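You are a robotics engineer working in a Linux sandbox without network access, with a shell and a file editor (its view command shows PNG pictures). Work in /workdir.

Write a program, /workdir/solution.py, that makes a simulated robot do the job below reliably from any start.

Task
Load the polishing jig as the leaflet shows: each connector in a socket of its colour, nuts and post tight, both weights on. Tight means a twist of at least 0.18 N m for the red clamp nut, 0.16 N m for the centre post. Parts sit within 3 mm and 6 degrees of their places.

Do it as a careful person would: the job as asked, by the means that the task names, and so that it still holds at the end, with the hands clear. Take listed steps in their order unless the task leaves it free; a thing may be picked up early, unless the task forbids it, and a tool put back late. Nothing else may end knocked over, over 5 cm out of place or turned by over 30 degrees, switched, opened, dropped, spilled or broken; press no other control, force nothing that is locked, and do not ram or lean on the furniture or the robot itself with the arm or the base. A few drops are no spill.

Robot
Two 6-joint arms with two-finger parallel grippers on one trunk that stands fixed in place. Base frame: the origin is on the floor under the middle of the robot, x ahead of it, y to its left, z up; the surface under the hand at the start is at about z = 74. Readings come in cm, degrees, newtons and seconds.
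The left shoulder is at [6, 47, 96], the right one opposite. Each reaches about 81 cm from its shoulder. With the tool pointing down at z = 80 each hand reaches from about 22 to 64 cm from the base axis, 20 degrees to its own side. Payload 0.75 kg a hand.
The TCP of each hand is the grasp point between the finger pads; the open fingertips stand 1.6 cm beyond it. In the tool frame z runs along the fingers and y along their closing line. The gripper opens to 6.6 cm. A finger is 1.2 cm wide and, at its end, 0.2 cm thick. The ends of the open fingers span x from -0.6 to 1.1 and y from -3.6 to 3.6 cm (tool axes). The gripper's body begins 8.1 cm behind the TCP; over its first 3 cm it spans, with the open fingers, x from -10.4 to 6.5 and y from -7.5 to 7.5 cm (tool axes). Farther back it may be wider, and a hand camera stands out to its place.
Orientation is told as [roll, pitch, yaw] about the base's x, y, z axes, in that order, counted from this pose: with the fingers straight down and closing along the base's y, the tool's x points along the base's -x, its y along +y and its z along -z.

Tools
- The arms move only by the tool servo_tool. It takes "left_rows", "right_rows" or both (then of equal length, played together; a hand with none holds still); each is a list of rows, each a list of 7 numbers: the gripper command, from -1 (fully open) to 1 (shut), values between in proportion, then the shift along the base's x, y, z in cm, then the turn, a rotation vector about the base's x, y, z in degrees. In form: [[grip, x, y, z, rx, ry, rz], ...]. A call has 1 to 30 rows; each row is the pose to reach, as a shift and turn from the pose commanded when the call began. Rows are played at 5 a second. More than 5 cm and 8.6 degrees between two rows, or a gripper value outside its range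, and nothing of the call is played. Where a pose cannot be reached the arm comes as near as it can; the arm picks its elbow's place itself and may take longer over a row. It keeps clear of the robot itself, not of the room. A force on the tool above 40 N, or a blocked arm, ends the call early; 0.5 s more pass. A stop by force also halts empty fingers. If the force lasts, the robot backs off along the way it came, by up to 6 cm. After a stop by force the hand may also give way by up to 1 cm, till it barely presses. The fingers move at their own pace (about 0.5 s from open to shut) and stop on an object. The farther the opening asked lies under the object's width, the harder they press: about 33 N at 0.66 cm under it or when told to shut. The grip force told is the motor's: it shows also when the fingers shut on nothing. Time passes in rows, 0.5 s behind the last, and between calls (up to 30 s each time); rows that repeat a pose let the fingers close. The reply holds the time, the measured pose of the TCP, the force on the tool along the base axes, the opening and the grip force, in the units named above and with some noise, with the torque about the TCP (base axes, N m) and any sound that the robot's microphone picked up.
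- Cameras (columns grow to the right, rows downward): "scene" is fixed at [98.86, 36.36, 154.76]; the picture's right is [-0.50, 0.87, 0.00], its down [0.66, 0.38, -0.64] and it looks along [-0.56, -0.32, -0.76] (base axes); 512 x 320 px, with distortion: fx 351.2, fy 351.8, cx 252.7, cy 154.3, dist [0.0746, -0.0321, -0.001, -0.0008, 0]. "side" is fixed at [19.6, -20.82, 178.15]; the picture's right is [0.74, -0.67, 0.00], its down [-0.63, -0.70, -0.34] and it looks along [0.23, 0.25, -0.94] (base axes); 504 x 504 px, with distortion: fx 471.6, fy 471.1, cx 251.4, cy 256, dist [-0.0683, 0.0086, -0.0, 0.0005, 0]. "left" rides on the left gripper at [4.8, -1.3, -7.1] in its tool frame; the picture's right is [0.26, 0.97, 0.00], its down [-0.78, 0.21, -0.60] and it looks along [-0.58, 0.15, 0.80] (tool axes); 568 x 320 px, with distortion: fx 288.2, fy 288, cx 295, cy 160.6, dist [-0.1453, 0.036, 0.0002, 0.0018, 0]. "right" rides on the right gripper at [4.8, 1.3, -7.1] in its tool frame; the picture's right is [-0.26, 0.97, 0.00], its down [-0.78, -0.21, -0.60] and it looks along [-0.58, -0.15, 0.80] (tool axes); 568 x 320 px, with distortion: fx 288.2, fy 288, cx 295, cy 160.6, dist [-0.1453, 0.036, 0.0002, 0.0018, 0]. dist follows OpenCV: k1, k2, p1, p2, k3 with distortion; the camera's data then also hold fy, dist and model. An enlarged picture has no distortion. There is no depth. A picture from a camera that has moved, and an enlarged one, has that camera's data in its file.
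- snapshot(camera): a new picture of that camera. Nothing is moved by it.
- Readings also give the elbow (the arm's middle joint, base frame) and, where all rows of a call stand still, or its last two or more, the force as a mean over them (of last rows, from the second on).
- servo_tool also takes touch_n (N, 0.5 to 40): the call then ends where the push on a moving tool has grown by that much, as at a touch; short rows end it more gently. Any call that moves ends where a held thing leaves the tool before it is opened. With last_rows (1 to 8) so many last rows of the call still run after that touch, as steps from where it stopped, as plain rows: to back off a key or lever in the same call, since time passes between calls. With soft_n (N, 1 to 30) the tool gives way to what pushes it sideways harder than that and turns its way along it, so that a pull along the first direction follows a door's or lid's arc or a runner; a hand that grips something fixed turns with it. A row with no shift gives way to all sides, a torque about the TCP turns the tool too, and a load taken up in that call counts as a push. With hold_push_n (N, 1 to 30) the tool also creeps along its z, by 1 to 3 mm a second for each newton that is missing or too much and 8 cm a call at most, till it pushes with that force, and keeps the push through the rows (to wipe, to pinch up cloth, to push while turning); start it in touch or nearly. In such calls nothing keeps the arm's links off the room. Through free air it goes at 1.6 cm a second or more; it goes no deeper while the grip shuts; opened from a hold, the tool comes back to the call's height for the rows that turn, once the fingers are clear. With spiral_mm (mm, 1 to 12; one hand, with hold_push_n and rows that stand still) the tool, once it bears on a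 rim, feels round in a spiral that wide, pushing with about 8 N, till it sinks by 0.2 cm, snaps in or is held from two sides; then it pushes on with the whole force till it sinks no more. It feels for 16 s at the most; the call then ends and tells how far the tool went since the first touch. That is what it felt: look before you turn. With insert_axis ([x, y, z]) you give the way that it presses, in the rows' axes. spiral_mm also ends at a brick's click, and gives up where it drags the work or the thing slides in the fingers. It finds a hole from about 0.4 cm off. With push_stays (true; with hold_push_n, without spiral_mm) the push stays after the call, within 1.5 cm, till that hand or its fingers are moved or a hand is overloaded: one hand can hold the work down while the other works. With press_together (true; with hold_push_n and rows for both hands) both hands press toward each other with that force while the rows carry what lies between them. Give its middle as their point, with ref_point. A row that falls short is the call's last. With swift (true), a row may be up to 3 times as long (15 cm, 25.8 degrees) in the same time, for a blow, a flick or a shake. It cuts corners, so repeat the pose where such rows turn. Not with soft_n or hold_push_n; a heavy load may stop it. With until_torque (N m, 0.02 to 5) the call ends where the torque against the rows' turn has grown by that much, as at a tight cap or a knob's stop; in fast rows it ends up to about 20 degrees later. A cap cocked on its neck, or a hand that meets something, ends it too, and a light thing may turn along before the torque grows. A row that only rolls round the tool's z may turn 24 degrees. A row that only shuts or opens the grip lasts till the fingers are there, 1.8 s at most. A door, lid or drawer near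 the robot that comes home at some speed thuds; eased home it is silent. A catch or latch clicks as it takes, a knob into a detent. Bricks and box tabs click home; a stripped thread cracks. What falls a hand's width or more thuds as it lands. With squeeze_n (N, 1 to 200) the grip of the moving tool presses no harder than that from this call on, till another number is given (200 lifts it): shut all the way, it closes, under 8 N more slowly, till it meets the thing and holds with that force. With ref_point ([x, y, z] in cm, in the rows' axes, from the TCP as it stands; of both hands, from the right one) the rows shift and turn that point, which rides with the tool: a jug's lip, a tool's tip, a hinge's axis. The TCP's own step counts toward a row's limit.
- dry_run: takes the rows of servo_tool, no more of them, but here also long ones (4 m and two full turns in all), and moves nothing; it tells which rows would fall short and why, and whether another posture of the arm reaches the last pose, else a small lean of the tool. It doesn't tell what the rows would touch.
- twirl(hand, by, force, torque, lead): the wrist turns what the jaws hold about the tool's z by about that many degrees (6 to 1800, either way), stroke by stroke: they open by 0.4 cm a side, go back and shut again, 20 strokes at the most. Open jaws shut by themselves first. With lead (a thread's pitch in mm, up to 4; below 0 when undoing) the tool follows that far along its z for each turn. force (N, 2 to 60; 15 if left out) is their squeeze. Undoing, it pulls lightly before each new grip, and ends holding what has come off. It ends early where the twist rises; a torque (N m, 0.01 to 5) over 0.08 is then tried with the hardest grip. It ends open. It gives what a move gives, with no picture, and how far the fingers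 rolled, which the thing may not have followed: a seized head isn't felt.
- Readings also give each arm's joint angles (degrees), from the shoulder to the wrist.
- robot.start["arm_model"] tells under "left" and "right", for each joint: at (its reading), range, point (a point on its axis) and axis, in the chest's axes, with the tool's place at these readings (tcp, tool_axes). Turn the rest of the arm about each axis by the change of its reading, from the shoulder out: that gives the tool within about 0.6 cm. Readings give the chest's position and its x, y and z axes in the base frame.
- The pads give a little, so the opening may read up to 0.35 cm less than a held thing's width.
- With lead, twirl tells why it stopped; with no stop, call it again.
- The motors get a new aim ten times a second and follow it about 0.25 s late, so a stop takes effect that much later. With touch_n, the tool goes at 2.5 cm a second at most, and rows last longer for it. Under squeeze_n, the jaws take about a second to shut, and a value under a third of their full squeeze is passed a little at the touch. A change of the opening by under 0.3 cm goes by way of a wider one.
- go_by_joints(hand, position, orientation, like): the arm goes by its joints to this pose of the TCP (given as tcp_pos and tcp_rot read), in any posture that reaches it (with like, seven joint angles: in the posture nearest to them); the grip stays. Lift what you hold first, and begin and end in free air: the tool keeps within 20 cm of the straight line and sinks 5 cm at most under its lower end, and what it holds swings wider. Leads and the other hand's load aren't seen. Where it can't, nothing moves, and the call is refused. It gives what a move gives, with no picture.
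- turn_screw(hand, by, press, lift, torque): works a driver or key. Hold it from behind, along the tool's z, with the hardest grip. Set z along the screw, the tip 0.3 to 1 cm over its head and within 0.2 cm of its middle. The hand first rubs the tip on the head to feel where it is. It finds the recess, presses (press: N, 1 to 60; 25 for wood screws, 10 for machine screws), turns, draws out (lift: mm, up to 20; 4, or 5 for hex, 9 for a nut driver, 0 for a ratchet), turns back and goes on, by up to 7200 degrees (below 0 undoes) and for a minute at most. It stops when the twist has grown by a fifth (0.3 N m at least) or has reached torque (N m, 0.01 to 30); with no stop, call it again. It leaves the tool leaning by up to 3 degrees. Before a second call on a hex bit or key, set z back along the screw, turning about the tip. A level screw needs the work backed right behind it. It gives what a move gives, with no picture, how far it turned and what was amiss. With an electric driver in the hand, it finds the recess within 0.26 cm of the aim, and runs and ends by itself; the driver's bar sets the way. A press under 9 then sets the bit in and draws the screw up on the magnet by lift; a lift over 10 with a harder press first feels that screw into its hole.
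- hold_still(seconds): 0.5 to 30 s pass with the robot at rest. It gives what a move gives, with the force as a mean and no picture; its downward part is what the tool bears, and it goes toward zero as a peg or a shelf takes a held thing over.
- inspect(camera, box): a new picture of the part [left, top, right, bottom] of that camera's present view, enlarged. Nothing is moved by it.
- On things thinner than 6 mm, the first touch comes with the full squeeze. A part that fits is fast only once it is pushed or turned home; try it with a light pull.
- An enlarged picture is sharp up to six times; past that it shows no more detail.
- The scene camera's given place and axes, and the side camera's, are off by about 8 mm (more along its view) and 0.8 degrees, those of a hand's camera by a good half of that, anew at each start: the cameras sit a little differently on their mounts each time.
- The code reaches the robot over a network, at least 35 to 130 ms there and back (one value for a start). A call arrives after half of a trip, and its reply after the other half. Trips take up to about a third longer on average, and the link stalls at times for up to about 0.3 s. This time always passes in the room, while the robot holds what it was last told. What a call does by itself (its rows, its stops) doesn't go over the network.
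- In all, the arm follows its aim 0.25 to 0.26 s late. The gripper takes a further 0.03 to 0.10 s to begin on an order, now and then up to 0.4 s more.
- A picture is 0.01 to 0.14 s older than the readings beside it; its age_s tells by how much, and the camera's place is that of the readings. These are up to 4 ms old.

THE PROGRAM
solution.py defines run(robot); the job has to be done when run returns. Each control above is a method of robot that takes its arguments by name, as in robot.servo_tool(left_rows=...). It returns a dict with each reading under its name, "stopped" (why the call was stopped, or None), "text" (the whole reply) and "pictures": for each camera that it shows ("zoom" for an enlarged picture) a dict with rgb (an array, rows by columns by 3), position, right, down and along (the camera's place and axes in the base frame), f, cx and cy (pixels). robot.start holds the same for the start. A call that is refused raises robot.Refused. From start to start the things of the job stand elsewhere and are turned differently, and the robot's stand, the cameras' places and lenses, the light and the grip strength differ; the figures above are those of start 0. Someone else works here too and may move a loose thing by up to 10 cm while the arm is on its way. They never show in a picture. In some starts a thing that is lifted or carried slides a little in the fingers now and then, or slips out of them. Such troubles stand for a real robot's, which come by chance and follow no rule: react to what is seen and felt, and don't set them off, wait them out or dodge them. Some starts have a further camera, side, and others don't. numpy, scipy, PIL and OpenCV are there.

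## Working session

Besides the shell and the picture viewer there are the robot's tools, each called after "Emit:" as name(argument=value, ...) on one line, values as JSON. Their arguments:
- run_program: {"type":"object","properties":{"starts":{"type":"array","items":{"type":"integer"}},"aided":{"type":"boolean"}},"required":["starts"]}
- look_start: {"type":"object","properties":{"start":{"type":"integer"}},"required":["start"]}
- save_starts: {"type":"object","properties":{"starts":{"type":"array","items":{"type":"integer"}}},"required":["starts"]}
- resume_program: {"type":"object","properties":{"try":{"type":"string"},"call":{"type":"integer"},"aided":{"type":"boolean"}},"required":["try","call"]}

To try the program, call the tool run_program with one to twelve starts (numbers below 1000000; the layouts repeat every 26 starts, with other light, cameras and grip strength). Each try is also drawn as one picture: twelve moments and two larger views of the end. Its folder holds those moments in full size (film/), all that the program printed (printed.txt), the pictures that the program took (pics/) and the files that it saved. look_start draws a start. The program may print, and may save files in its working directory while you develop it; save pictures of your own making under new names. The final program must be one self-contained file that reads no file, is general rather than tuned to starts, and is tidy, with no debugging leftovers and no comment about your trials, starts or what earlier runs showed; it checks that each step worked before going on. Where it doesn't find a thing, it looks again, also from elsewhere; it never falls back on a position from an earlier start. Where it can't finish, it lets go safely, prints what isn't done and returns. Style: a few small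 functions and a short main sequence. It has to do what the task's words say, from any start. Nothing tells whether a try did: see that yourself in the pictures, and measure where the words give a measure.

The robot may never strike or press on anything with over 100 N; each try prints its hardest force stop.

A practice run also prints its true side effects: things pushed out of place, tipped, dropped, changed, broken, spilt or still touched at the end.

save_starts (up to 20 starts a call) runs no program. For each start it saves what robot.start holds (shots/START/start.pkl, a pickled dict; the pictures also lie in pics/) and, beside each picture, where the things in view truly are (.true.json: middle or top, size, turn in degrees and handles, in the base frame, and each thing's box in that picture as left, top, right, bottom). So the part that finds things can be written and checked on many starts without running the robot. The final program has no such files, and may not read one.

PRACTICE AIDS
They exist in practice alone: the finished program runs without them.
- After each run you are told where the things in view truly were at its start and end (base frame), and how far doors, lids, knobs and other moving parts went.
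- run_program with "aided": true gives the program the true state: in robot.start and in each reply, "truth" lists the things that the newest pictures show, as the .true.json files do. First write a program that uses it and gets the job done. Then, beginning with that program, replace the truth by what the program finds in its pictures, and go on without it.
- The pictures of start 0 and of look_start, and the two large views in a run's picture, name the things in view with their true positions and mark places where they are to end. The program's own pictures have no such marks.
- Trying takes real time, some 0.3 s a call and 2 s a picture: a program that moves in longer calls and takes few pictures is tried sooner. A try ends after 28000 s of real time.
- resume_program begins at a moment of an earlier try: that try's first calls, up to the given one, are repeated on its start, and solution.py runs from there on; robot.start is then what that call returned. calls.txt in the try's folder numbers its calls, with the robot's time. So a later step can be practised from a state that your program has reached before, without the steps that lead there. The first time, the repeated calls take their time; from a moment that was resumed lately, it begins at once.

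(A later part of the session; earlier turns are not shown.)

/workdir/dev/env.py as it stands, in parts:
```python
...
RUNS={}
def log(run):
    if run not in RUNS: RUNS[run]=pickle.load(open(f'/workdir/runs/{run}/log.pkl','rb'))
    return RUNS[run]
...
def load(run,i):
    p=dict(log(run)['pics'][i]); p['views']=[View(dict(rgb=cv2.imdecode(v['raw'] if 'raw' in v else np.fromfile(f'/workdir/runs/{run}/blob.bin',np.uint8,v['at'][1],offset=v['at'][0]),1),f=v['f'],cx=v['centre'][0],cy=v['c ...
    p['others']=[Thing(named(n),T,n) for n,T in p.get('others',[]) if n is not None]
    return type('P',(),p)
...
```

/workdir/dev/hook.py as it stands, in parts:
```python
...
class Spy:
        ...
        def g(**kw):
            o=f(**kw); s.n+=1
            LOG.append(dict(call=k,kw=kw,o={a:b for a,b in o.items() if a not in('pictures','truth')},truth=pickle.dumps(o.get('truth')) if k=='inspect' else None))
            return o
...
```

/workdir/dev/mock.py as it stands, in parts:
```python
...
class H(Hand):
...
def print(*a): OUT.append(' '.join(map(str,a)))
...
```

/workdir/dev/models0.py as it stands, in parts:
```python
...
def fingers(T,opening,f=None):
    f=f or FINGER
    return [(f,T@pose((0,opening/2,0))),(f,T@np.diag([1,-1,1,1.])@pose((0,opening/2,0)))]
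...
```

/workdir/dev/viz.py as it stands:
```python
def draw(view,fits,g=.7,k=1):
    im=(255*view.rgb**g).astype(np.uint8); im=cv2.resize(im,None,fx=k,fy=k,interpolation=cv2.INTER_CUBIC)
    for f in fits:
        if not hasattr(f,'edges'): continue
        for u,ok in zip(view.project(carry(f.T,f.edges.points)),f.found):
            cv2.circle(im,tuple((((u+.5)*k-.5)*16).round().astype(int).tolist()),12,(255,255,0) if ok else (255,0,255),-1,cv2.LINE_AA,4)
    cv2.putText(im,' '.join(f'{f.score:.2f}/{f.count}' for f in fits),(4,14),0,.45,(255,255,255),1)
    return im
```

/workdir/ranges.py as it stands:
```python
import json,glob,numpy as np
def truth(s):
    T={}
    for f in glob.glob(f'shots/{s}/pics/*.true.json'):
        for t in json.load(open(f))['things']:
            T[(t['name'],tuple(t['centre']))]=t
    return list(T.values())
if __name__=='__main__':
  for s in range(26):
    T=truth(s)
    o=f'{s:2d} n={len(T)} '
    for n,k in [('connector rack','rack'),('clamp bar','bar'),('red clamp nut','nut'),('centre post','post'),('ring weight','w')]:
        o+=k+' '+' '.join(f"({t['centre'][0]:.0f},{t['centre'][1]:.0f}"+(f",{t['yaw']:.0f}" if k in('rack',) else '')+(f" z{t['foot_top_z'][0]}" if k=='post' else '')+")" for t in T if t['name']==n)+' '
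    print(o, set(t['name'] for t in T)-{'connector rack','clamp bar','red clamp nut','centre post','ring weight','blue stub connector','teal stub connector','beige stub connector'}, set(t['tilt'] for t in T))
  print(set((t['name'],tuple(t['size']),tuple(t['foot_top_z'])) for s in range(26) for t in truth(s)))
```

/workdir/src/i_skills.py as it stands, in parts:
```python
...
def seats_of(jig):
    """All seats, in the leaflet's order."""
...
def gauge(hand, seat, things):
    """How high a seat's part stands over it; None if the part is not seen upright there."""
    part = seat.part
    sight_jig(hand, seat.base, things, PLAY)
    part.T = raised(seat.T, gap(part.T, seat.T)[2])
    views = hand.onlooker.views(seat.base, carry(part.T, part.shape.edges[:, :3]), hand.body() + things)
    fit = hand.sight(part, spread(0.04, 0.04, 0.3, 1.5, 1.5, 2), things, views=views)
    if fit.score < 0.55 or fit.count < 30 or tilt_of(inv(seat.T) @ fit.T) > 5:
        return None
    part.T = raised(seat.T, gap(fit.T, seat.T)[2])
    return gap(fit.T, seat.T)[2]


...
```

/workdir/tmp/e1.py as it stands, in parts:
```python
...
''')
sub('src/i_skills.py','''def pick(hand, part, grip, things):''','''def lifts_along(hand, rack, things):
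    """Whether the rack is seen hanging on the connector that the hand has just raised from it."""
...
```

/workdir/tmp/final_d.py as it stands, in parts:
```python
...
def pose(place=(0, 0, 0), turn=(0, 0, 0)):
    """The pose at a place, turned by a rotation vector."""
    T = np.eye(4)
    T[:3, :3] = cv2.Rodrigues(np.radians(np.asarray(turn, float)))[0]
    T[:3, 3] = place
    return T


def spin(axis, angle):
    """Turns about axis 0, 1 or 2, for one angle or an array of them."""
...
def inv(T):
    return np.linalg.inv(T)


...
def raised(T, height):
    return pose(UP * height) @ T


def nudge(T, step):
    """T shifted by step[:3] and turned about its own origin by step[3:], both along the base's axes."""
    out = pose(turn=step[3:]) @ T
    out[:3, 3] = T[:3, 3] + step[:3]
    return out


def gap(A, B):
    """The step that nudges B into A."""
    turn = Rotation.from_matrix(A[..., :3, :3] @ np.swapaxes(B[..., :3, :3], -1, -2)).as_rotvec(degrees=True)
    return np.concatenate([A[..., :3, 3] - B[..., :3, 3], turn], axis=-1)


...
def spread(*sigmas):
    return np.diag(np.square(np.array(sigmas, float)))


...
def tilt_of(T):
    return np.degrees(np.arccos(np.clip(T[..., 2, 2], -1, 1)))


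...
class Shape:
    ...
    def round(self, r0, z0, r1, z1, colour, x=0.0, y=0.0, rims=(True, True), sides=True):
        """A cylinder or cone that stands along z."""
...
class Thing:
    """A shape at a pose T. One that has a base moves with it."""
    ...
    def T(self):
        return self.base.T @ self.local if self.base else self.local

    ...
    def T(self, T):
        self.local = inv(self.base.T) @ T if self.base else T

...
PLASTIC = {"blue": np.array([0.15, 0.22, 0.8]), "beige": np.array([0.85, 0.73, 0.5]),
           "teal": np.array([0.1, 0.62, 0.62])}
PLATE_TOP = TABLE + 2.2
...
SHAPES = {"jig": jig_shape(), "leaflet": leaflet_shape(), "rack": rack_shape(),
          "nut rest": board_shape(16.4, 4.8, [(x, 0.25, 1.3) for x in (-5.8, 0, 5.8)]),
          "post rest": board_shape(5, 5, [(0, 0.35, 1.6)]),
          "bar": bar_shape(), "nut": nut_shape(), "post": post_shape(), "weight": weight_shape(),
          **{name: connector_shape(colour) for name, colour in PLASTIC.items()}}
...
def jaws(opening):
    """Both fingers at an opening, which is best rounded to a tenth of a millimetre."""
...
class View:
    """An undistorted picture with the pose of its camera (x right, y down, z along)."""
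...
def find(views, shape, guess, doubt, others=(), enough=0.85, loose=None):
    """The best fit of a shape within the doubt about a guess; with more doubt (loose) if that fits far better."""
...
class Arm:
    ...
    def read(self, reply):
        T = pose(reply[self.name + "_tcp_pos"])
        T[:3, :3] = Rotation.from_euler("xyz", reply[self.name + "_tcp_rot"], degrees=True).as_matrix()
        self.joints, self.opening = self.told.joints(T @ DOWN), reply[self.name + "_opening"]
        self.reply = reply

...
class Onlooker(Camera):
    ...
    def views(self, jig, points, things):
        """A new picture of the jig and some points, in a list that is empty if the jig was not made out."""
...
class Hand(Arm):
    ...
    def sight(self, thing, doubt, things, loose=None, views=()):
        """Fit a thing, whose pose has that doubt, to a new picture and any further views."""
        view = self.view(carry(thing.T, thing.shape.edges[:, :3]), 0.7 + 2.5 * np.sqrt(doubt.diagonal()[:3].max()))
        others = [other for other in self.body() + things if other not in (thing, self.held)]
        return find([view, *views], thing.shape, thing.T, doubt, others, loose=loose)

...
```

View /workdir/tmp/m.png

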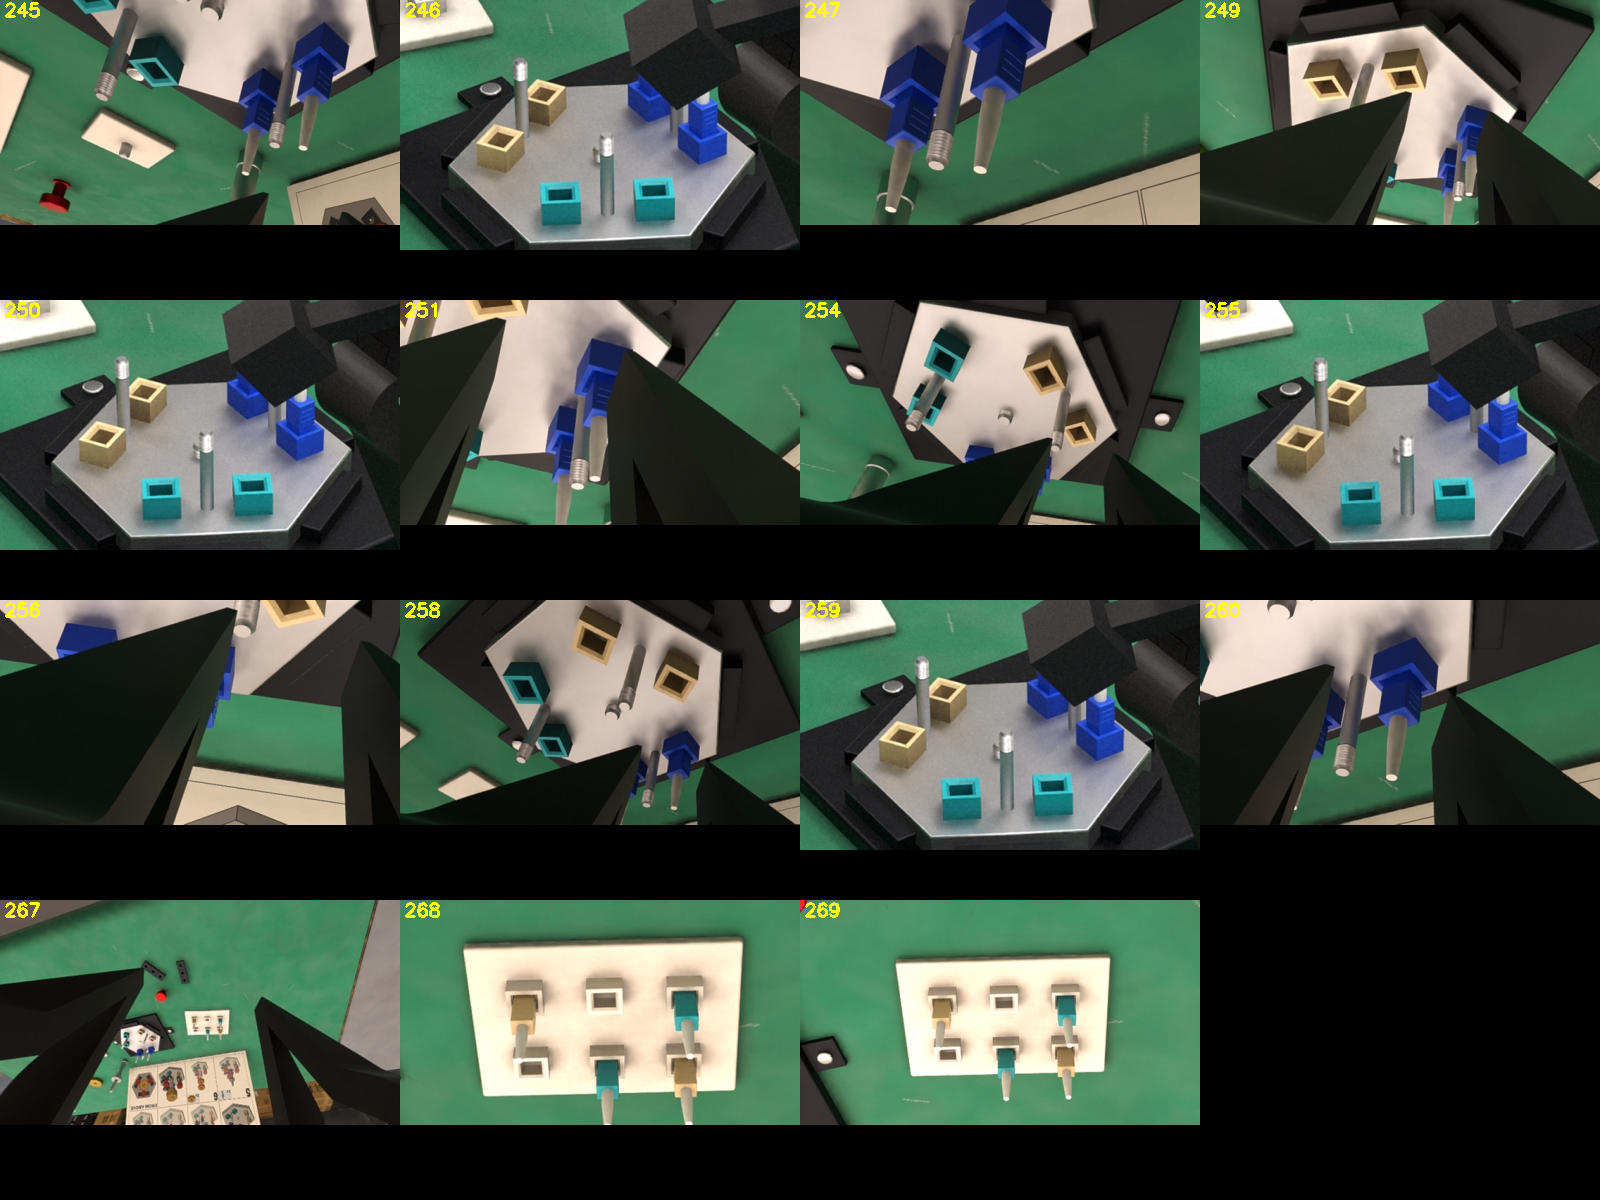

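```bash
cd /workdir; cat > tmp/g160.py <<'EOF'
import sys; sys.argv=['x']
exec(open('/workdir/dev/mock.py').read().split("def set_jaws")[0])
import json
R='/workdir/runs/038_start160/pics/'
def V(i):
    j=json.load(open(R+f'{i:03d}_zoom.json')); j['rgb']=cv2.imread(R+f'{i:03d}_zoom.png')[...,::-1]; return View(j)
h=H(-1); jig=Thing(SHAPES['jig'],pose((51,-8,PLATE_TOP))@spin(2,-0.5),'jig'); S=seats_of(jig)
first=Thing(SHAPES['blue'],S[0].T,'blue')
for a,b,c in ((245,246,247),(249,250,251),(254,255,256),(258,259,260)):
    va,vb,vc=V(a),V(b),V(c); fingers=lambda v:[Thing(jaws(1.83),v.T@inv(h.mount))]
    rng=np.random.default_rng(0)
    fa=max((find([va],jig.shape,nudge(jig.T,np.r_[rng.normal(size=3)*1.2*(k>0),0,0,0]),spread(1.2,1.2,1,2,2,3),fingers(va)) for k in range(10)),key=lambda f:f.score*f.count**.3)
    fb=find([vb],jig.shape,jig.T,spread(1.5,1.5,.7,.8,.8,2.5))
    vc.T=jig.T@inv(fa.T)@vc.T; vb.T=jig.T@inv(fb.T)@vb.T
    D=spread(0.04, 0.04, 0.3, 1.5, 1.5, 2); o=[jig,first,*fingers(vc)]
    r=[find(vs,SHAPES['blue'],S[1].T,D,o) for vs in ([vc,vb],[vc],[vb])]
    print(c,'jig',round(fa.score,2),round(fb.score,2),[(round(float(f.score),2),f.count,round(float(gap(f.T,S[1].T)[2]),2)) for f in r])
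print('scene',vb.T[:3,3])
EOF
timeout 300 python3 tmp/g160.py
```

```text
247 jig 0.88 0.81 [(0.53, 330, 0.02), (0.96, 165, -0.02), (0.16, 138, -0.7)]
251 jig 0.81 0.8 [(0.41, 346, 0.05), (0.69, 182, 0.05), (0.19, 137, -0.74)]
256 jig 0.93 0.8 [(0.16, 140, -0.67), (0.0, 0, 0.0), (0.16, 140, -0.67)]
260 jig 0.92 0.81 [(0.55, 332, 0.05), (0.99, 168, 0.07), (0.2, 138, -0.71)]
scene [  5.27 -77.68 135.12]
```

```bash
cd /workdir; cat > tmp/g2.py <<'EOF'
exec(open('/workdir/dev/env.py').read())
D=spread(0.04, 0.04, 0.3, 1.5, 1.5, 2); part=int(sys.argv[1]); diffs={}
for f in sorted(glob.glob('/workdir/runs/03[34]*/log.pkl'))[part::2]:
    run=f.split('/')[-2]; L=log(run)
    for i,p in enumerate(L['pics']):
        if 'doubt' in p and np.allclose(p['doubt'],D):
            if len(p['views'])==1: diffs.setdefault('single',[]).append(p['score']); continue
            q=load(run,i); g=find(q.views[:1],SHAPES[q.shape],q.guess,D,q.others)
            ok=lambda s,c:s>=.55 and c>=30
            if not ok(q.score,q.count): print(run,i,q.shape,'both',round(q.score,2),q.count,round(q.fit[2,3],2),'hand',round(g.score,2),g.count,round(g.T[2,3],2),'guess',round(q.guess[2,3],2),flush=True)
            elif ok(g.score,g.count): diffs.setdefault(q.shape if q.shape not in PLASTIC else 'conn',[]).append(g.T[2,3]-q.fit[2,3])
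    RUNS.clear()
for k,v in diffs.items(): print(k,len(v),np.percentile(v,[0,2,50,98,100]))
EOF
(OMP_NUM_THREADS=1 timeout 240 python3 tmp/g2.py 0 > tmp/g2a.txt 2>&1 &) ; OMP_NUM_THREADS=1 timeout 240 python3 tmp/g2.py 1 > tmp/g2b.txt 2>&1; sleep 5; cat tmp/g2a.txt tmp/g2b.txt
```

```text
conn 48 [-0.03 -0.02  0.03  0.11  0.22]
bar 24 [-0.07 -0.07  0.03  0.27  0.35]
nut 155 [-0.18 -0.11 -0.02  0.03  0.07]
post 48 [-0.08 -0.08 -0.01  0.07  0.12]
weight 16 [-0.09 -0.08  0.02  0.09  0.1 ]
single 12 [0.79 0.8  0.84 0.9  0.9 ]
conn 48 [-0.06 -0.05  0.03  0.1   0.12]
bar 24 [-0.06 -0.05  0.02  0.13  0.2 ]
nut 153 [-0.21 -0.1  -0.02  0.01  0.03]
post 48 [-0.12 -0.09 -0.01  0.09  0.18]
weight 16 [-0.09 -0.09  0.02  0.1   0.1 ]
single 12 [0.81 0.81 0.84 0.87 0.87]
```

```bash
cd /workdir; python3 - <<'EOF'
def sub(f,a,b):
    s=open(f).read(); assert s.count(a)==1,(f,a); open(f,'w').write(s.replace(a,b))
sub('src/i_skills.py','''    """How high a seat's part stands over it; None if the part is not seen upright there."""
''','''    """How high a seat's part stands over it; None if the part is not seen upright there.

    An arm may hide the part from the onlooker, so a clear fit in the hand's picture alone will do as well.
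    """
''')
sub('src/i_skills.py','''    fit = hand.sight(part, spread(0.04, 0.04, 0.3, 1.5, 1.5, 2), things, views=views)
    if fit.score < 0.55 or fit.count < 30 or tilt_of(inv(seat.T) @ fit.T) > 5:
        return None
    part.T = raised(seat.T, gap(fit.T, seat.T)[2])
    return gap(fit.T, seat.T)[2]
''','''    for further, enough in ((views, 0.55), ([], 0.7)):
        fit = hand.sight(part, spread(0.04, 0.04, 0.3, 1.5, 1.5, 2), things, views=further)
        if fit.score >= enough and fit.count >= 30:
            if tilt_of(inv(seat.T) @ fit.T) > 5:
                break
            part.T = raised(seat.T, gap(fit.T, seat.T)[2])
            return gap(fit.T, seat.T)[2]
    return None
''')
EOF
cat src/*.py > tmp/final_e.py; diff tmp/final_d.py tmp/final_e.py; awk 'length>120' tmp/final_e.py; cp tmp/final_e.py solution.py; python3 -c "import importlib.util as u;s=u.spec_from_file_location('s','solution.py');m=u.module_from_spec(s);s.loader.exec_module(m);print('ok')"
```

```text
1678c1678,1681
<     """How high a seat's part stands over it; None if the part is not seen upright there."""
---
>     """How high a seat's part stands over it; None if the part is not seen upright there.
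> 
>     An arm may hide the part from the onlooker, so a clear fit in the hand's picture alone will do as well.
>     """
1683,1687c1686,1693
<     fit = hand.sight(part, spread(0.04, 0.04, 0.3, 1.5, 1.5, 2), things, views=views)
<     if fit.score < 0.55 or fit.count < 30 or tilt_of(inv(seat.T) @ fit.T) > 5:
<         return None
<     part.T = raised(seat.T, gap(fit.T, seat.T)[2])
<     return gap(fit.T, seat.T)[2]
---
>     for further, enough in ((views, 0.55), ([], 0.7)):
>         fit = hand.sight(part, spread(0.04, 0.04, 0.3, 1.5, 1.5, 2), things, views=further)
>         if fit.score >= enough and fit.count >= 30:
>             if tilt_of(inv(seat.T) @ fit.T) > 5:
>                 break
>             part.T = raised(seat.T, gap(fit.T, seat.T)[2])
>             return gap(fit.T, seat.T)[2]
>     return None
ok
```

Emit:
run_program(starts=[160,169,170,171,172,173,174,175,176,177,178,179])

```text
start 160: the program ran to its end; ended at 2089 s after 1327 calls; force stops 0; side effects: none; picture: runs/039_start160/film.png
truly, at the start (base frame, cm): blue stub connector middle [49.1, 13.4, 76.9], turned -103.0 degrees; blue stub connector middle [52.1, 8.9, 76.9], turned -103.0 degrees; clamp bar middle [34.5, 11.4, 74.4], turned -7.0 degrees; beige stub connector middle [48.3, 9.9, 76.9], turned -103.0 degrees; beige stub connector middle [53.8, 16.0, 76.9], turned -103.0 degrees; clamp bar middle [32.3, 4.9, 74.4], turned 34.0 degrees; teal stub connector middle [49.9, 16.9, 76.9], turned -103.0 degrees; teal stub connector middle [53.0, 12.4, 76.9], turned -103.0 degrees; clamp bar middle [35.9, -5.2, 74.4], turned 10.0 degrees; ring weight middle [36.3, -20.0, 74.7], turned -43.0 degrees; ring weight middle [68.3, -37.0, 74.7], turned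 -120.0 degrees; red clamp nut middle [38.2, 4.6, 75.4], turned 99.0 degrees; red clamp nut middle [52.3, -42.6, 75.4], turned -64.0 degrees; red clamp nut middle [36.5, -27.8, 75.4], turned -67.0 degrees; centre post middle [60.2, -19.5, 79.8], turned -50.0 degrees; connector rack middle [51.0, 12.9, 74.7], turned -103.0 degrees
truly, at the end (base frame, cm): blue stub connector middle [54.8, -6.2, 78.5], turned -91.0 degrees; blue stub connector middle [54.7, -9.9, 78.5], turned -90.0 degrees; clamp bar middle [49.1, -11.2, 79.1], turned -31.0 degrees; beige stub connector middle [50.8, -3.7, 78.5], turned -151.0 degrees; beige stub connector middle [47.5, -5.6, 78.5], turned -151.0 degrees; clamp bar middle [49.1, -4.6, 79.1], turned 30.0 degrees; teal stub connector middle [47.4, -10.3, 78.5], turned 150.0 degrees; teal stub connector middle [50.7, -12.2, 78.5], turned 149.0 degrees; clamp bar middle [54.8, -8.0, 79.1], turned 90.0 degrees; ring weight middle [51.1, -8.0, 84.7], turned 46.0 degrees; ring weight middle [51.1, -8.0, 86.1], turned -90.0 degrees; red clamp nut middle [49.0, -11.3, 80.9], turned 29.0 degrees; red clamp nut middle [49.2, -4.7, 80.9], turned -116.0 degrees; red clamp nut middle [54.8, -8.1, 80.9], turned -150.0 degrees; centre post middle [51.0, -8.0, 82.0], turned -11.0 degrees; nut board middle [44.5, -31.5, 74.6], turned -90.0 degrees
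The jig is loaded.

start 169: the program ran to its end; ended at 2217 s after 1478 calls; force stops 0; side effects: none; picture: runs/039_start169/film.png
truly, at the start (base frame, cm): blue stub connector middle [53.9, 19.1, 76.9], turned -78.0 degrees; blue stub connector middle [58.6, 16.4, 76.9], turned -78.0 degrees; clamp bar middle [51.8, 38.4, 74.4], turned 127.0 degrees; beige stub connector middle [54.7, 15.6, 76.9], turned -78.0 degrees; beige stub connector middle [57.1, 23.5, 76.9], turned -78.0 degrees; clamp bar middle [42.2, -11.3, 74.4], turned -76.0 degrees; teal stub connector middle [53.2, 22.6, 76.9], turned -78.0 degrees; teal stub connector middle [57.9, 19.9, 76.9], turned -78.0 degrees; clamp bar middle [35.2, 18.1, 74.4], turned 88.0 degrees; ring weight middle [36.4, -24.5, 74.7], turned 37.0 degrees; ring weight middle [67.2, -14.3, 74.7], turned 102.0 degrees; red clamp nut middle [68.1, -29.0, 75.4], turned 82.0 degrees; red clamp nut middle [62.3, -28.1, 75.4], turned 180.0 degrees; red clamp nut middle [69.1, -38.2, 75.4], turned 104.0 degrees; centre post middle [43.5, -37.3, 79.8], turned -96.0 degrees; connector rack middle [55.9, 19.5, 74.7], turned -78.0 degrees
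truly, at the end (base frame, cm): blue stub connector middle [59.8, -4.9, 78.5], turned -91.0 degrees; blue stub connector middle [59.8, -1.1, 78.5], turned -91.0 degrees; clamp bar middle [54.1, 0.4, 79.1], turned 30.0 degrees; beige stub connector middle [55.8, 1.3, 78.5], turned -151.0 degrees; beige stub connector middle [52.5, -0.6, 78.5], turned -151.0 degrees; clamp bar middle [59.8, -3.0, 79.1], turned -88.0 degrees; teal stub connector middle [52.4, -5.3, 78.5], turned -31.0 degrees; teal stub connector middle [55.7, -7.2, 78.5], turned -31.0 degrees; clamp bar middle [54.0, -6.3, 79.1], turned 150.0 degrees; ring weight middle [56.0, -3.0, 84.7], turned -36.0 degrees; ring weight middle [56.1, -3.0, 86.1], turned 115.0 degrees; red clamp nut middle [54.0, -6.3, 80.9], turned 68.0 degrees; red clamp nut middle [59.8, -3.1, 80.9], turned 144.0 degrees; red clamp nut middle [54.2, 0.3, 80.9], turned 149.0 degrees; centre post middle [56.0, -3.0, 82.0], turned -128.0 degrees; connector rack middle [56.0, 19.4, 74.7], turned -78.0 degrees
The jig is loaded.

start 170: the program ran to its end; ended at 2417 s after 1471 calls; force stops 0; side effects: none; picture: runs/039_start170/film.png
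truly, at the start (base frame, cm): blue stub connector middle [42.7, 24.5, 76.9], turned -96.0 degrees; blue stub connector middle [46.3, 20.5, 76.9], turned -96.0 degrees; clamp bar middle [59.8, 32.8, 74.4], turned 0.0 degrees; beige stub connector middle [42.3, 20.9, 76.9], turned -96.0 degrees; beige stub connector middle [47.0, 27.7, 76.9], turned -96.0 degrees; clamp bar middle [63.1, 6.5, 74.4], turned -102.0 degrees; teal stub connector middle [43.1, 28.1, 76.9], turned -96.0 degrees; teal stub connector middle [46.7, 24.1, 76.9], turned -96.0 degrees; clamp bar middle [62.9, -10.7, 74.4], turned -28.0 degrees; ring weight middle [32.2, -27.1, 74.7], turned -84.0 degrees; ring weight middle [31.5, 3.5, 74.7], turned 103.0 degrees; red clamp nut middle [45.2, -9.4, 75.4], turned 10.0 degrees; red clamp nut middle [56.7, -9.8, 75.4], turned -65.0 degrees; red clamp nut middle [38.2, -21.2, 75.4], turned -17.0 degrees; centre post middle [61.9, -16.6, 79.8], turned -16.0 degrees; nut board middle [44.5, -21.5, 74.6], turned -90.0 degrees
truly, at the end (base frame, cm): blue stub connector middle [54.9, 3.8, 78.5], turned -91.0 degrees; blue stub connector middle [54.8, 0.1, 78.5], turned -91.0 degrees; clamp bar middle [54.9, 2.0, 79.1], turned -91.0 degrees; beige stub connector middle [50.8, 6.3, 78.5], turned 28.0 degrees; beige stub connector middle [47.5, 4.4, 78.5], turned 29.0 degrees; clamp bar middle [49.0, -1.2, 79.1], turned -31.0 degrees; teal stub connector middle [47.4, -0.2, 78.5], turned -31.0 degrees; teal stub connector middle [50.7, -2.2, 78.5], turned -31.0 degrees; clamp bar middle [49.2, 5.3, 79.1], turned 29.0 degrees; ring weight middle [51.0, 2.1, 86.1], turned -158.0 degrees; ring weight middle [51.1, 2.0, 84.7], turned 170.0 degrees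; red clamp nut middle [49.2, 5.3, 80.9], turned 55.0 degrees; red clamp nut middle [49.0, -1.3, 80.9], turned -180.0 degrees; red clamp nut middle [54.8, 1.9, 80.9], turned -88.0 degrees; centre post middle [51.0, 2.0, 82.0], turned -84.0 degrees; connector rack middle [44.4, 24.2, 74.7], turned -95.0 degrees
Trouble with the nut at the teal connectors: the part is not where it was.
Trouble with the centre post: the part is not where it was.
The jig is loaded.

start 171: the program ran to its end; ended at 2435 s after 1499 calls; force stops 0; side effects: none; picture: runs/039_start171/film.png
truly, at the start (base frame, cm): blue stub connector middle [52.2, 19.8, 76.9], turned -122.0 degrees; blue stub connector middle [53.7, 14.7, 76.9], turned -122.0 degrees; clamp bar middle [44.2, 2.4, 74.4], turned -92.0 degrees; beige stub connector middle [50.3, 16.8, 76.9], turned -122.0 degrees; beige stub connector middle [57.5, 20.8, 76.9], turned -122.0 degrees; clamp bar middle [43.1, -8.1, 74.4], turned -128.0 degrees; teal stub connector middle [54.1, 22.9, 76.9], turned -122.0 degrees; teal stub connector middle [55.6, 17.7, 76.9], turned -122.0 degrees; clamp bar middle [66.8, -8.4, 74.4], turned -71.0 degrees; ring weight middle [66.6, -19.5, 74.7], turned -112.0 degrees; ring weight middle [50.5, -47.7, 74.7], turned -102.0 degrees; red clamp nut middle [62.4, 5.3, 75.4], turned 62.0 degrees; red clamp nut middle [36.0, -17.2, 75.4], turned 97.0 degrees; red clamp nut middle [75.1, -50.0, 75.4], turned 176.0 degrees; centre post middle [60.0, -35.6, 79.8], turned 144.0 degrees; connector rack middle [53.9, 18.8, 74.7], turned -122.0 degrees
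truly, at the end (base frame, cm): blue stub connector middle [59.8, -9.9, 78.5], turned 89.0 degrees; blue stub connector middle [59.9, -6.2, 78.5], turned 89.0 degrees; clamp bar middle [54.0, -11.2, 79.1], turned 149.0 degrees; beige stub connector middle [55.8, -3.7, 78.5], turned -151.0 degrees; beige stub connector middle [52.5, -5.6, 78.5], turned -151.0 degrees; clamp bar middle [59.9, -8.0, 79.1], turned -90.0 degrees; teal stub connector middle [52.4, -10.3, 78.5], turned 149.0 degrees; teal stub connector middle [55.6, -12.3, 78.5], turned 150.0 degrees; clamp bar middle [54.2, -4.6, 79.1], turned 28.0 degrees; ring weight middle [56.0, -8.0, 86.1], turned -69.0 degrees; ring weight middle [56.1, -8.0, 84.7], turned -127.0 degrees; red clamp nut middle [54.0, -11.3, 80.9], turned -95.0 degrees; red clamp nut middle [59.8, -8.1, 80.9], turned 4.0 degrees; red clamp nut middle [54.2, -4.7, 80.9], turned -147.0 degrees; centre post middle [56.0, -8.0, 82.0], turned -142.0 degrees; nut board middle [49.5, -31.5, 74.6], turned -90.0 degrees
The jig is loaded.

start 172: the program ran to its end; ended at 2233 s after 1516 calls; force stops 0; side effects: none; picture: runs/039_start172/film.png
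truly, at the start (base frame, cm): blue stub connector middle [47.5, 12.1, 76.9], turned -90.0 degrees; blue stub connector middle [51.5, 8.5, 76.9], turned -90.0 degrees; clamp bar middle [48.5, 24.3, 74.4], turned 134.0 degrees; beige stub connector middle [47.5, 8.5, 76.9], turned -90.0 degrees; beige stub connector middle [51.5, 15.7, 76.9], turned -90.0 degrees; clamp bar middle [60.4, 1.6, 74.4], turned -58.0 degrees; teal stub connector middle [47.5, 15.7, 76.9], turned -90.0 degrees; teal stub connector middle [51.5, 12.1, 76.9], turned -90.0 degrees; clamp bar middle [62.0, -21.3, 74.4], turned -99.0 degrees; ring weight middle [62.4, -30.0, 74.7], turned 62.0 degrees; ring weight middle [31.7, -23.1, 74.7], turned -122.0 degrees; red clamp nut middle [52.6, -37.7, 75.4], turned -126.0 degrees; red clamp nut middle [61.0, -5.7, 75.4], turned 30.0 degrees; red clamp nut middle [43.4, -22.3, 76.0], turned -89.0 degrees; centre post middle [63.4, -13.0, 79.8], turned 84.0 degrees; connector rack middle [49.5, 12.1, 74.7], turned -90.0 degrees
truly, at the end (base frame, cm): blue stub connector middle [54.9, -6.2, 78.5], turned -91.0 degrees; blue stub connector middle [54.8, -9.9, 78.5], turned -91.0 degrees; clamp bar middle [49.2, -4.6, 79.1], turned 29.0 degrees; beige stub connector middle [50.8, -3.7, 78.5], turned -151.0 degrees; beige stub connector middle [47.5, -5.6, 78.5], turned -151.0 degrees; clamp bar middle [49.1, -11.2, 79.1], turned -30.0 degrees; teal stub connector middle [47.4, -10.2, 78.5], turned -31.0 degrees; teal stub connector middle [50.7, -12.2, 78.5], turned 149.0 degrees; clamp bar middle [54.9, -8.1, 79.1], turned -89.0 degrees; ring weight middle [51.0, -8.0, 86.1], turned 43.0 degrees; ring weight middle [51.1, -8.0, 84.7], turned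 132.0 degrees; red clamp nut middle [54.8, -8.1, 80.9], turned -170.0 degrees; red clamp nut middle [49.0, -11.3, 80.9], turned 170.0 degrees; red clamp nut middle [49.2, -4.7, 80.9], turned 150.0 degrees; centre post middle [51.0, -8.0, 82.0], turned 99.0 degrees; laser module middle [45.5, 79.5, 74.8], turned -90.0 degrees
Trouble with the bar on the beige connectors: the part is not where it was.
The jig is loaded.

start 173: the program ran to its end; ended at 2682 s after 1671 calls; force stops 0; side effects: none; picture: runs/039_start173/film.png
truly, at the start (base frame, cm): blue stub connector middle [52.1, 19.9, 76.9], turned -96.0 degrees; blue stub connector middle [55.7, 15.9, 76.9], turned -96.0 degrees; clamp bar middle [62.0, 18.4, 74.4], turned -96.0 degrees; beige stub connector middle [51.7, 16.3, 76.9], turned -96.0 degrees; beige stub connector middle [56.4, 23.0, 76.9], turned -96.0 degrees; clamp bar middle [42.5, 16.6, 74.4], turned -1.0 degrees; teal stub connector middle [52.4, 23.5, 76.9], turned -96.0 degrees; teal stub connector middle [56.1, 19.5, 76.9], turned -96.0 degrees; clamp bar middle [49.5, 35.1, 74.4], turned -114.0 degrees; ring weight middle [39.3, -12.7, 74.7], turned -149.0 degrees; ring weight middle [40.0, -25.8, 74.7], turned -24.0 degrees; red clamp nut middle [55.6, -42.1, 75.4], turned -82.0 degrees; red clamp nut middle [65.5, -15.5, 75.4], turned 8.0 degrees; red clamp nut middle [55.1, -21.3, 75.8], turned -148.0 degrees; centre post middle [41.2, 0.3, 79.8], turned -71.0 degrees; laser module middle [50.5, 84.5, 74.8], turned -90.0 degrees
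truly, at the end (base frame, cm): blue stub connector middle [59.8, -4.9, 78.5], turned -91.0 degrees; blue stub connector middle [59.8, -1.2, 78.5], turned -91.0 degrees; clamp bar middle [54.1, -6.2, 79.1], turned -33.0 degrees; beige stub connector middle [55.8, 1.3, 78.5], turned -151.0 degrees; beige stub connector middle [52.5, -0.6, 78.5], turned -151.0 degrees; clamp bar middle [54.2, 0.4, 79.1], turned 29.0 degrees; teal stub connector middle [52.5, -5.3, 78.5], turned 148.0 degrees; teal stub connector middle [55.7, -7.2, 78.5], turned 149.0 degrees; clamp bar middle [59.8, -3.1, 79.1], turned 89.0 degrees; ring weight middle [56.1, -2.9, 86.1], turned -108.0 degrees; ring weight middle [56.0, -2.9, 84.7], turned -74.0 degrees; red clamp nut middle [59.8, -3.1, 80.9], turned -111.0 degrees; red clamp nut middle [54.2, 0.3, 80.9], turned 28.0 degrees; red clamp nut middle [54.0, -6.3, 80.9], turned -148.0 degrees; centre post middle [56.0, -3.0, 82.0], turned -32.0 degrees; nut board middle [49.6, -24.4, 74.6], turned -96.0 degrees
The jig is loaded.

start 174: the program ran to its end; ended at 2136 s after 1406 calls; force stops 0; side effects: none; picture: runs/039_start174/film.png
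truly, at the start (base frame, cm): blue stub connector middle [49.6, 15.6, 76.9], turned -101.0 degrees; blue stub connector middle [52.9, 11.3, 76.9], turned -101.0 degrees; clamp bar middle [33.1, 6.4, 74.4], turned 174.0 degrees; beige stub connector middle [48.9, 12.0, 76.9], turned -101.0 degrees; beige stub connector middle [54.2, 18.4, 76.9], turned -101.0 degrees; clamp bar middle [56.2, 27.3, 74.4], turned -73.0 degrees; teal stub connector middle [50.3, 19.1, 76.9], turned -101.0 degrees; teal stub connector middle [53.5, 14.8, 76.9], turned -101.0 degrees; clamp bar middle [62.7, -11.7, 74.4], turned 19.0 degrees; ring weight middle [73.3, -35.0, 74.7], turned 159.0 degrees; ring weight middle [57.4, -35.8, 74.7], turned 27.0 degrees; red clamp nut middle [50.8, -40.3, 75.4], turned 127.0 degrees; red clamp nut middle [31.7, -21.7, 75.4], turned 30.0 degrees; red clamp nut middle [31.1, -15.6, 75.4], turned 130.0 degrees; centre post middle [37.1, -2.4, 79.8], turned 10.0 degrees; connector rack middle [51.6, 15.2, 74.7], turned -101.0 degrees
truly, at the end (base frame, cm): blue stub connector middle [54.7, -4.9, 78.5], turned -91.0 degrees; blue stub connector middle [54.8, -1.2, 78.5], turned -91.0 degrees; clamp bar middle [49.2, 0.3, 79.1], turned -150.0 degrees; beige stub connector middle [50.8, 1.2, 78.5], turned -151.0 degrees; beige stub connector middle [47.5, -0.6, 78.5], turned -151.0 degrees; clamp bar middle [49.0, -6.3, 79.1], turned -33.0 degrees; teal stub connector middle [47.4, -5.3, 78.5], turned -32.0 degrees; teal stub connector middle [50.7, -7.2, 78.5], turned -31.0 degrees; clamp bar middle [54.7, -3.1, 79.1], turned 91.0 degrees; ring weight middle [51.0, -2.9, 86.1], turned -144.0 degrees; ring weight middle [51.1, -3.0, 84.7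], turned 11.0 degrees; red clamp nut middle [54.8, -3.1, 80.9], turned 38.0 degrees; red clamp nut middle [49.0, -6.3, 80.9], turned 166.0 degrees; red clamp nut middle [49.2, 0.3, 80.9], turned 19.0 degrees; centre post middle [51.0, -3.0, 82.0], turned 71.0 degrees; nut board middle [44.5, -26.5, 74.6], turned -90.0 degrees
Trouble with the nut at the teal connectors: the part is not where it was.
The jig is loaded.

start 175: the program ran to its end; ended at 2117 s after 1330 calls; force stops 0; side effects: none; picture: runs/039_start175/film.png
truly, at the start (base frame, cm): blue stub connector middle [42.3, 24.5, 76.9], turned -84.0 degrees; blue stub connector middle [46.7, 21.3, 76.9], turned -84.0 degrees; clamp bar middle [61.7, 20.5, 74.4], turned 14.0 degrees; beige stub connector middle [42.7, 20.9, 76.9], turned -84.0 degrees; beige stub connector middle [45.9, 28.5, 76.9], turned -84.0 degrees; clamp bar middle [40.3, 13.6, 74.4], turned -41.0 degrees; teal stub connector middle [42.0, 28.1, 76.9], turned -84.0 degrees; teal stub connector middle [46.3, 24.9, 76.9], turned -84.0 degrees; clamp bar middle [35.6, 1.6, 74.4], turned -143.0 degrees; ring weight middle [61.1, 11.6, 74.7], turned 162.0 degrees; ring weight middle [51.3, -29.1, 74.7], turned -10.0 degrees; red clamp nut middle [63.4, -4.4, 75.4], turned -129.0 degrees; red clamp nut middle [28.2, -25.1, 75.4], turned 13.0 degrees; red clamp nut middle [58.5, -30.6, 75.4], turned 112.0 degrees; centre post middle [43.8, -42.8, 79.8], turned -157.0 degrees; jig plate middle [51.0, 2.0, 77.5], turned -90.0 degrees
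truly, at the end (base frame, cm): blue stub connector middle [54.8, 0.1, 78.5], turned 89.0 degrees; blue stub connector middle [54.9, 3.8, 78.5], turned -91.0 degrees; clamp bar middle [54.9, 1.9, 79.1], turned -90.0 degrees; beige stub connector middle [47.5, 4.4, 78.5], turned 29.0 degrees; beige stub connector middle [50.8, 6.3, 78.5], turned 29.0 degrees; clamp bar middle [49.2, 5.4, 79.1], turned 30.0 degrees; teal stub connector middle [50.7, -2.2, 78.5], turned -31.0 degrees; teal stub connector middle [47.4, -0.3, 78.5], turned -33.0 degrees; clamp bar middle [49.0, -1.2, 79.1], turned -30.0 degrees; ring weight middle [51.0, 1.9, 86.1], turned -174.0 degrees; ring weight middle [51.0, 2.1, 84.7], turned -54.0 degrees; red clamp nut middle [49.0, -1.3, 80.9], turned -169.0 degrees; red clamp nut middle [49.2, 5.3, 80.9], turned -92.0 degrees; red clamp nut middle [54.8, 1.9, 80.9], turned -173.0 degrees; centre post middle [51.0, 2.0, 82.0], turned -178.0 degrees; connector rack middle [43.8, 24.9, 74.7], turned -85.0 degrees
The jig is loaded.

start 176: the program ran to its end; ended at 2039 s after 1323 calls; force stops 0; side effects: none; picture: runs/039_start176/film.png
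truly, at the start (base frame, cm): clamp bar middle [38.8, 14.8, 74.4], turned 54.0 degrees; clamp bar middle [53.4, 43.9, 74.4], turned -128.0 degrees; clamp bar middle [36.4, 4.8, 74.4], turned -122.0 degrees; ring weight middle [54.3, -40.2, 74.7], turned 107.0 degrees; ring weight middle [62.7, -19.9, 74.7], turned 4.0 degrees; red clamp nut middle [27.7, -25.4, 75.4], turned -117.0 degrees; red clamp nut middle [50.9, -31.2, 75.4], turned 163.0 degrees; red clamp nut middle [53.7, -23.9, 75.4], turned -130.0 degrees; centre post middle [60.5, -9.3, 79.8], turned -52.0 degrees; laser module middle [45.5, 89.5, 74.8], turned -90.0 degrees; nut board middle [44.5, -21.5, 74.6], turned -90.0 degrees; jig plate middle [51.0, 2.0, 77.5], turned -90.0 degrees; banded cell middle [45.5, 96.6, 75.5], turned -90.0 degrees; post rest middle [53.5, -16.0, 74.8], turned -90.0 degrees; banded cell middle [45.5, 100.4, 75.5], turned -90.0 degrees
truly, at the end (base frame, cm): blue stub connector middle [54.8, 3.8, 78.5], turned -91.0 degrees; blue stub connector middle [54.8, 0.1, 78.5], turned -91.0 degrees; clamp bar middle [49.2, 5.2, 79.1], turned -151.0 degrees; clamp bar middle [54.8, 1.9, 79.1], turned 90.0 degrees; clamp bar middle [49.1, -1.2, 79.1], turned -30.0 degrees; ring weight middle [51.0, 2.0, 84.7], turned 80.0 degrees; ring weight middle [51.0, 2.0, 86.1], turned 4.0 degrees; red clamp nut middle [49.0, -1.3, 80.9], turned 92.0 degrees; red clamp nut middle [54.8, 1.9, 80.9], turned -122.0 degrees; red clamp nut middle [49.2, 5.3, 80.9], turned 178.0 degrees; centre post middle [51.0, 2.0, 82.0], turned -15.0 degrees; nut board middle [44.5, -21.5, 74.6], turned -90.0 degrees; connector rack middle [58.8, 21.7, 74.7], turned -60.0 degrees
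The jig is loaded.

start 177: the program ran to its end; ended at 1981 s after 1387 calls; force stops 0; side effects: none; picture: runs/039_start177/film.png
truly, at the start (base frame, cm): blue stub connector middle [36.1, 7.6, 76.9], turned -81.0 degrees; blue stub connector middle [40.6, 4.7, 76.9], turned -81.0 degrees; clamp bar middle [57.8, 4.8, 74.4], turned 12.0 degrees; beige stub connector middle [36.6, 4.1, 76.9], turned -81.0 degrees; beige stub connector middle [39.4, 11.8, 76.9], turned -81.0 degrees; clamp bar middle [49.9, 16.7, 74.4], turned -39.0 degrees; teal stub connector middle [35.5, 11.2, 76.9], turned -81.0 degrees; teal stub connector middle [40.0, 8.3, 76.9], turned -81.0 degrees; clamp bar middle [40.9, 19.2, 74.4], turned -45.0 degrees; ring weight middle [33.6, -8.5, 74.7], turned -107.0 degrees; ring weight middle [63.4, -42.1, 74.7], turned -84.0 degrees; red clamp nut middle [65.3, -51.2, 75.4], turned 59.0 degrees; red clamp nut middle [52.1, -40.3, 75.4], turned -77.0 degrees; red clamp nut middle [54.5, -47.3, 75.4], turned -96.0 degrees; centre post middle [56.1, -19.8, 79.8], turned -174.0 degrees; nut board middle [44.5, -31.5, 74.6], turned -90.0 degrees
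truly, at the end (base frame, cm): blue stub connector middle [54.9, -6.2, 78.5], turned -91.0 degrees; blue stub connector middle [54.8, -9.9, 78.5], turned -91.0 degrees; clamp bar middle [49.1, -11.2, 79.1], turned -30.0 degrees; beige stub connector middle [50.8, -3.8, 78.5], turned -151.0 degrees; beige stub connector middle [47.5, -5.6, 78.5], turned -151.0 degrees; clamp bar middle [49.2, -4.7, 79.1], turned -151.0 degrees; teal stub connector middle [47.4, -10.2, 78.5], turned 149.0 degrees; teal stub connector middle [50.7, -12.2, 78.5], turned -31.0 degrees; clamp bar middle [54.9, -8.1, 79.1], turned -91.0 degrees; ring weight middle [51.0, -8.0, 84.7], turned -63.0 degrees; ring weight middle [51.1, -8.0, 86.1], turned -7.0 degrees; red clamp nut middle [49.0, -11.3, 80.9], turned 34.0 degrees; red clamp nut middle [54.8, -8.1, 80.9], turned -119.0 degrees; red clamp nut middle [49.2, -4.7, 80.9], turned -145.0 degrees; centre post middle [51.0, -8.0, 82.0], turned -141.0 degrees; nut board middle [44.5, -31.5, 74.6], turned -90.0 degrees
The jig is loaded.

start 178: the program ran to its end; ended at 2133 s after 1354 calls; force stops 0; side effects: none; picture: runs/039_start178/film.png
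truly, at the start (base frame, cm): blue stub connector middle [49.4, 16.8, 76.9], turned -82.0 degrees; blue stub connector middle [53.8, 13.7, 76.9], turned -82.0 degrees; clamp bar middle [69.1, 28.1, 74.4], turned 104.0 degrees; beige stub connector middle [49.9, 13.2, 76.9], turned -82.0 degrees; beige stub connector middle [52.9, 20.9, 76.9], turned -82.0 degrees; clamp bar middle [40.9, 25.8, 74.4], turned -158.0 degrees; teal stub connector middle [48.9, 20.3, 76.9], turned -82.0 degrees; teal stub connector middle [53.4, 17.3, 76.9], turned -82.0 degrees; clamp bar middle [59.4, 33.1, 74.4], turned -63.0 degrees; ring weight middle [35.7, -31.2, 74.7], turned 79.0 degrees; ring weight middle [63.5, -25.3, 74.7], turned -12.0 degrees; red clamp nut middle [61.2, -17.6, 75.4], turned 175.0 degrees; red clamp nut middle [52.8, -35.1, 75.4], turned 78.0 degrees; red clamp nut middle [42.9, -40.1, 75.4], turned 103.0 degrees; centre post middle [62.0, -5.3, 79.8], turned 165.0 degrees; nut board middle [44.5, -26.5, 74.6], turned -90.0 degrees
truly, at the end (base frame, cm): blue stub connector middle [54.8, -5.0, 78.5], turned -92.0 degrees; blue stub connector middle [54.8, -1.2, 78.5], turned -91.0 degrees; clamp bar middle [49.0, -6.2, 79.1], turned 149.0 degrees; beige stub connector middle [47.5, -0.6, 78.5], turned 29.0 degrees; beige stub connector middle [50.8, 1.2, 78.5], turned -151.0 degrees; clamp bar middle [54.7, -3.0, 79.1], turned 91.0 degrees; teal stub connector middle [47.4, -5.3, 78.5], turned -31.0 degrees; teal stub connector middle [50.7, -7.2, 78.5], turned -31.0 degrees; clamp bar middle [49.2, 0.3, 79.1], turned -151.0 degrees; ring weight middle [51.1, -3.0, 84.7], turned 2.0 degrees; ring weight middle [51.0, -3.0, 86.1], turned 32.0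 degrees; red clamp nut middle [49.0, -6.3, 80.9], turned 120.0 degrees; red clamp nut middle [49.2, 0.3, 80.9], turned 27.0 degrees; red clamp nut middle [54.8, -3.1, 80.9], turned 44.0 degrees; centre post middle [51.0, -3.0, 82.0], turned -147.0 degrees; nut board middle [44.5, -26.5, 74.6], turned -90.0 degrees
The jig is loaded.

start 179: the program ran to its end; ended at 2519 s after 1517 calls; force stops 0; side effects: none; picture: runs/039_start179/film.png
truly, at the start (base frame, cm): blue stub connector middle [50.5, 23.9, 76.9], turned -93.0 degrees; blue stub connector middle [54.2, 20.1, 76.9], turned -93.0 degrees; clamp bar middle [39.3, 4.8, 74.4], turned 137.0 degrees; beige stub connector middle [50.3, 20.3, 76.9], turned -93.0 degrees; beige stub connector middle [54.7, 27.2, 76.9], turned -93.0 degrees; clamp bar middle [61.1, 36.4, 74.4], turned 160.0 degrees; teal stub connector middle [50.7, 27.5, 76.9], turned -93.0 degrees; teal stub connector middle [54.5, 23.7, 76.9], turned -93.0 degrees; clamp bar middle [36.0, 10.9, 74.4], turned -22.0 degrees; ring weight middle [59.4, -23.9, 74.7], turned -127.0 degrees; ring weight middle [70.6, -21.3, 74.7], turned -139.0 degrees; red clamp nut middle [36.7, -8.2, 75.4], turned 91.0 degrees; red clamp nut middle [35.1, -27.0, 75.4], turned -18.0 degrees; red clamp nut middle [55.0, -12.6, 75.7], turned 169.0 degrees; centre post middle [38.2, -16.1, 79.8], turned 145.0 degrees; nut board middle [49.5, -21.5, 74.6], turned -90.0 degrees
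truly, at the end (base frame, cm): blue stub connector middle [59.8, 0.1, 78.5], turned 89.0 degrees; blue stub connector middle [59.8, 3.8, 78.5], turned -91.0 degrees; clamp bar middle [54.2, 5.3, 79.1], turned -149.0 degrees; beige stub connector middle [52.5, 4.4, 78.5], turned -151.0 degrees; beige stub connector middle [55.8, 6.2, 78.5], turned -151.0 degrees; clamp bar middle [54.0, -1.2, 79.1], turned 150.0 degrees; teal stub connector middle [52.4, -0.3, 78.5], turned -31.0 degrees; teal stub connector middle [55.6, -2.2, 78.5], turned -31.0 degrees; clamp bar middle [59.8, 2.0, 79.1], turned 90.0 degrees; ring weight middle [56.1, 2.1, 84.7], turned -150.0 degrees; ring weight middle [56.1, 2.0, 86.1], turned -131.0 degrees; red clamp nut middle [59.8, 1.9, 80.9], turned 149.0 degrees; red clamp nut middle [54.2, 5.3, 80.9], turned -77.0 degrees; red clamp nut middle [54.0, -1.3, 80.9], turned 84.0 degrees; centre post middle [56.0, 2.0, 82.0], turned -180.0 degrees; nut board middle [49.5, -21.5, 74.6], turned -90.0 degrees
The jig is loaded.
```

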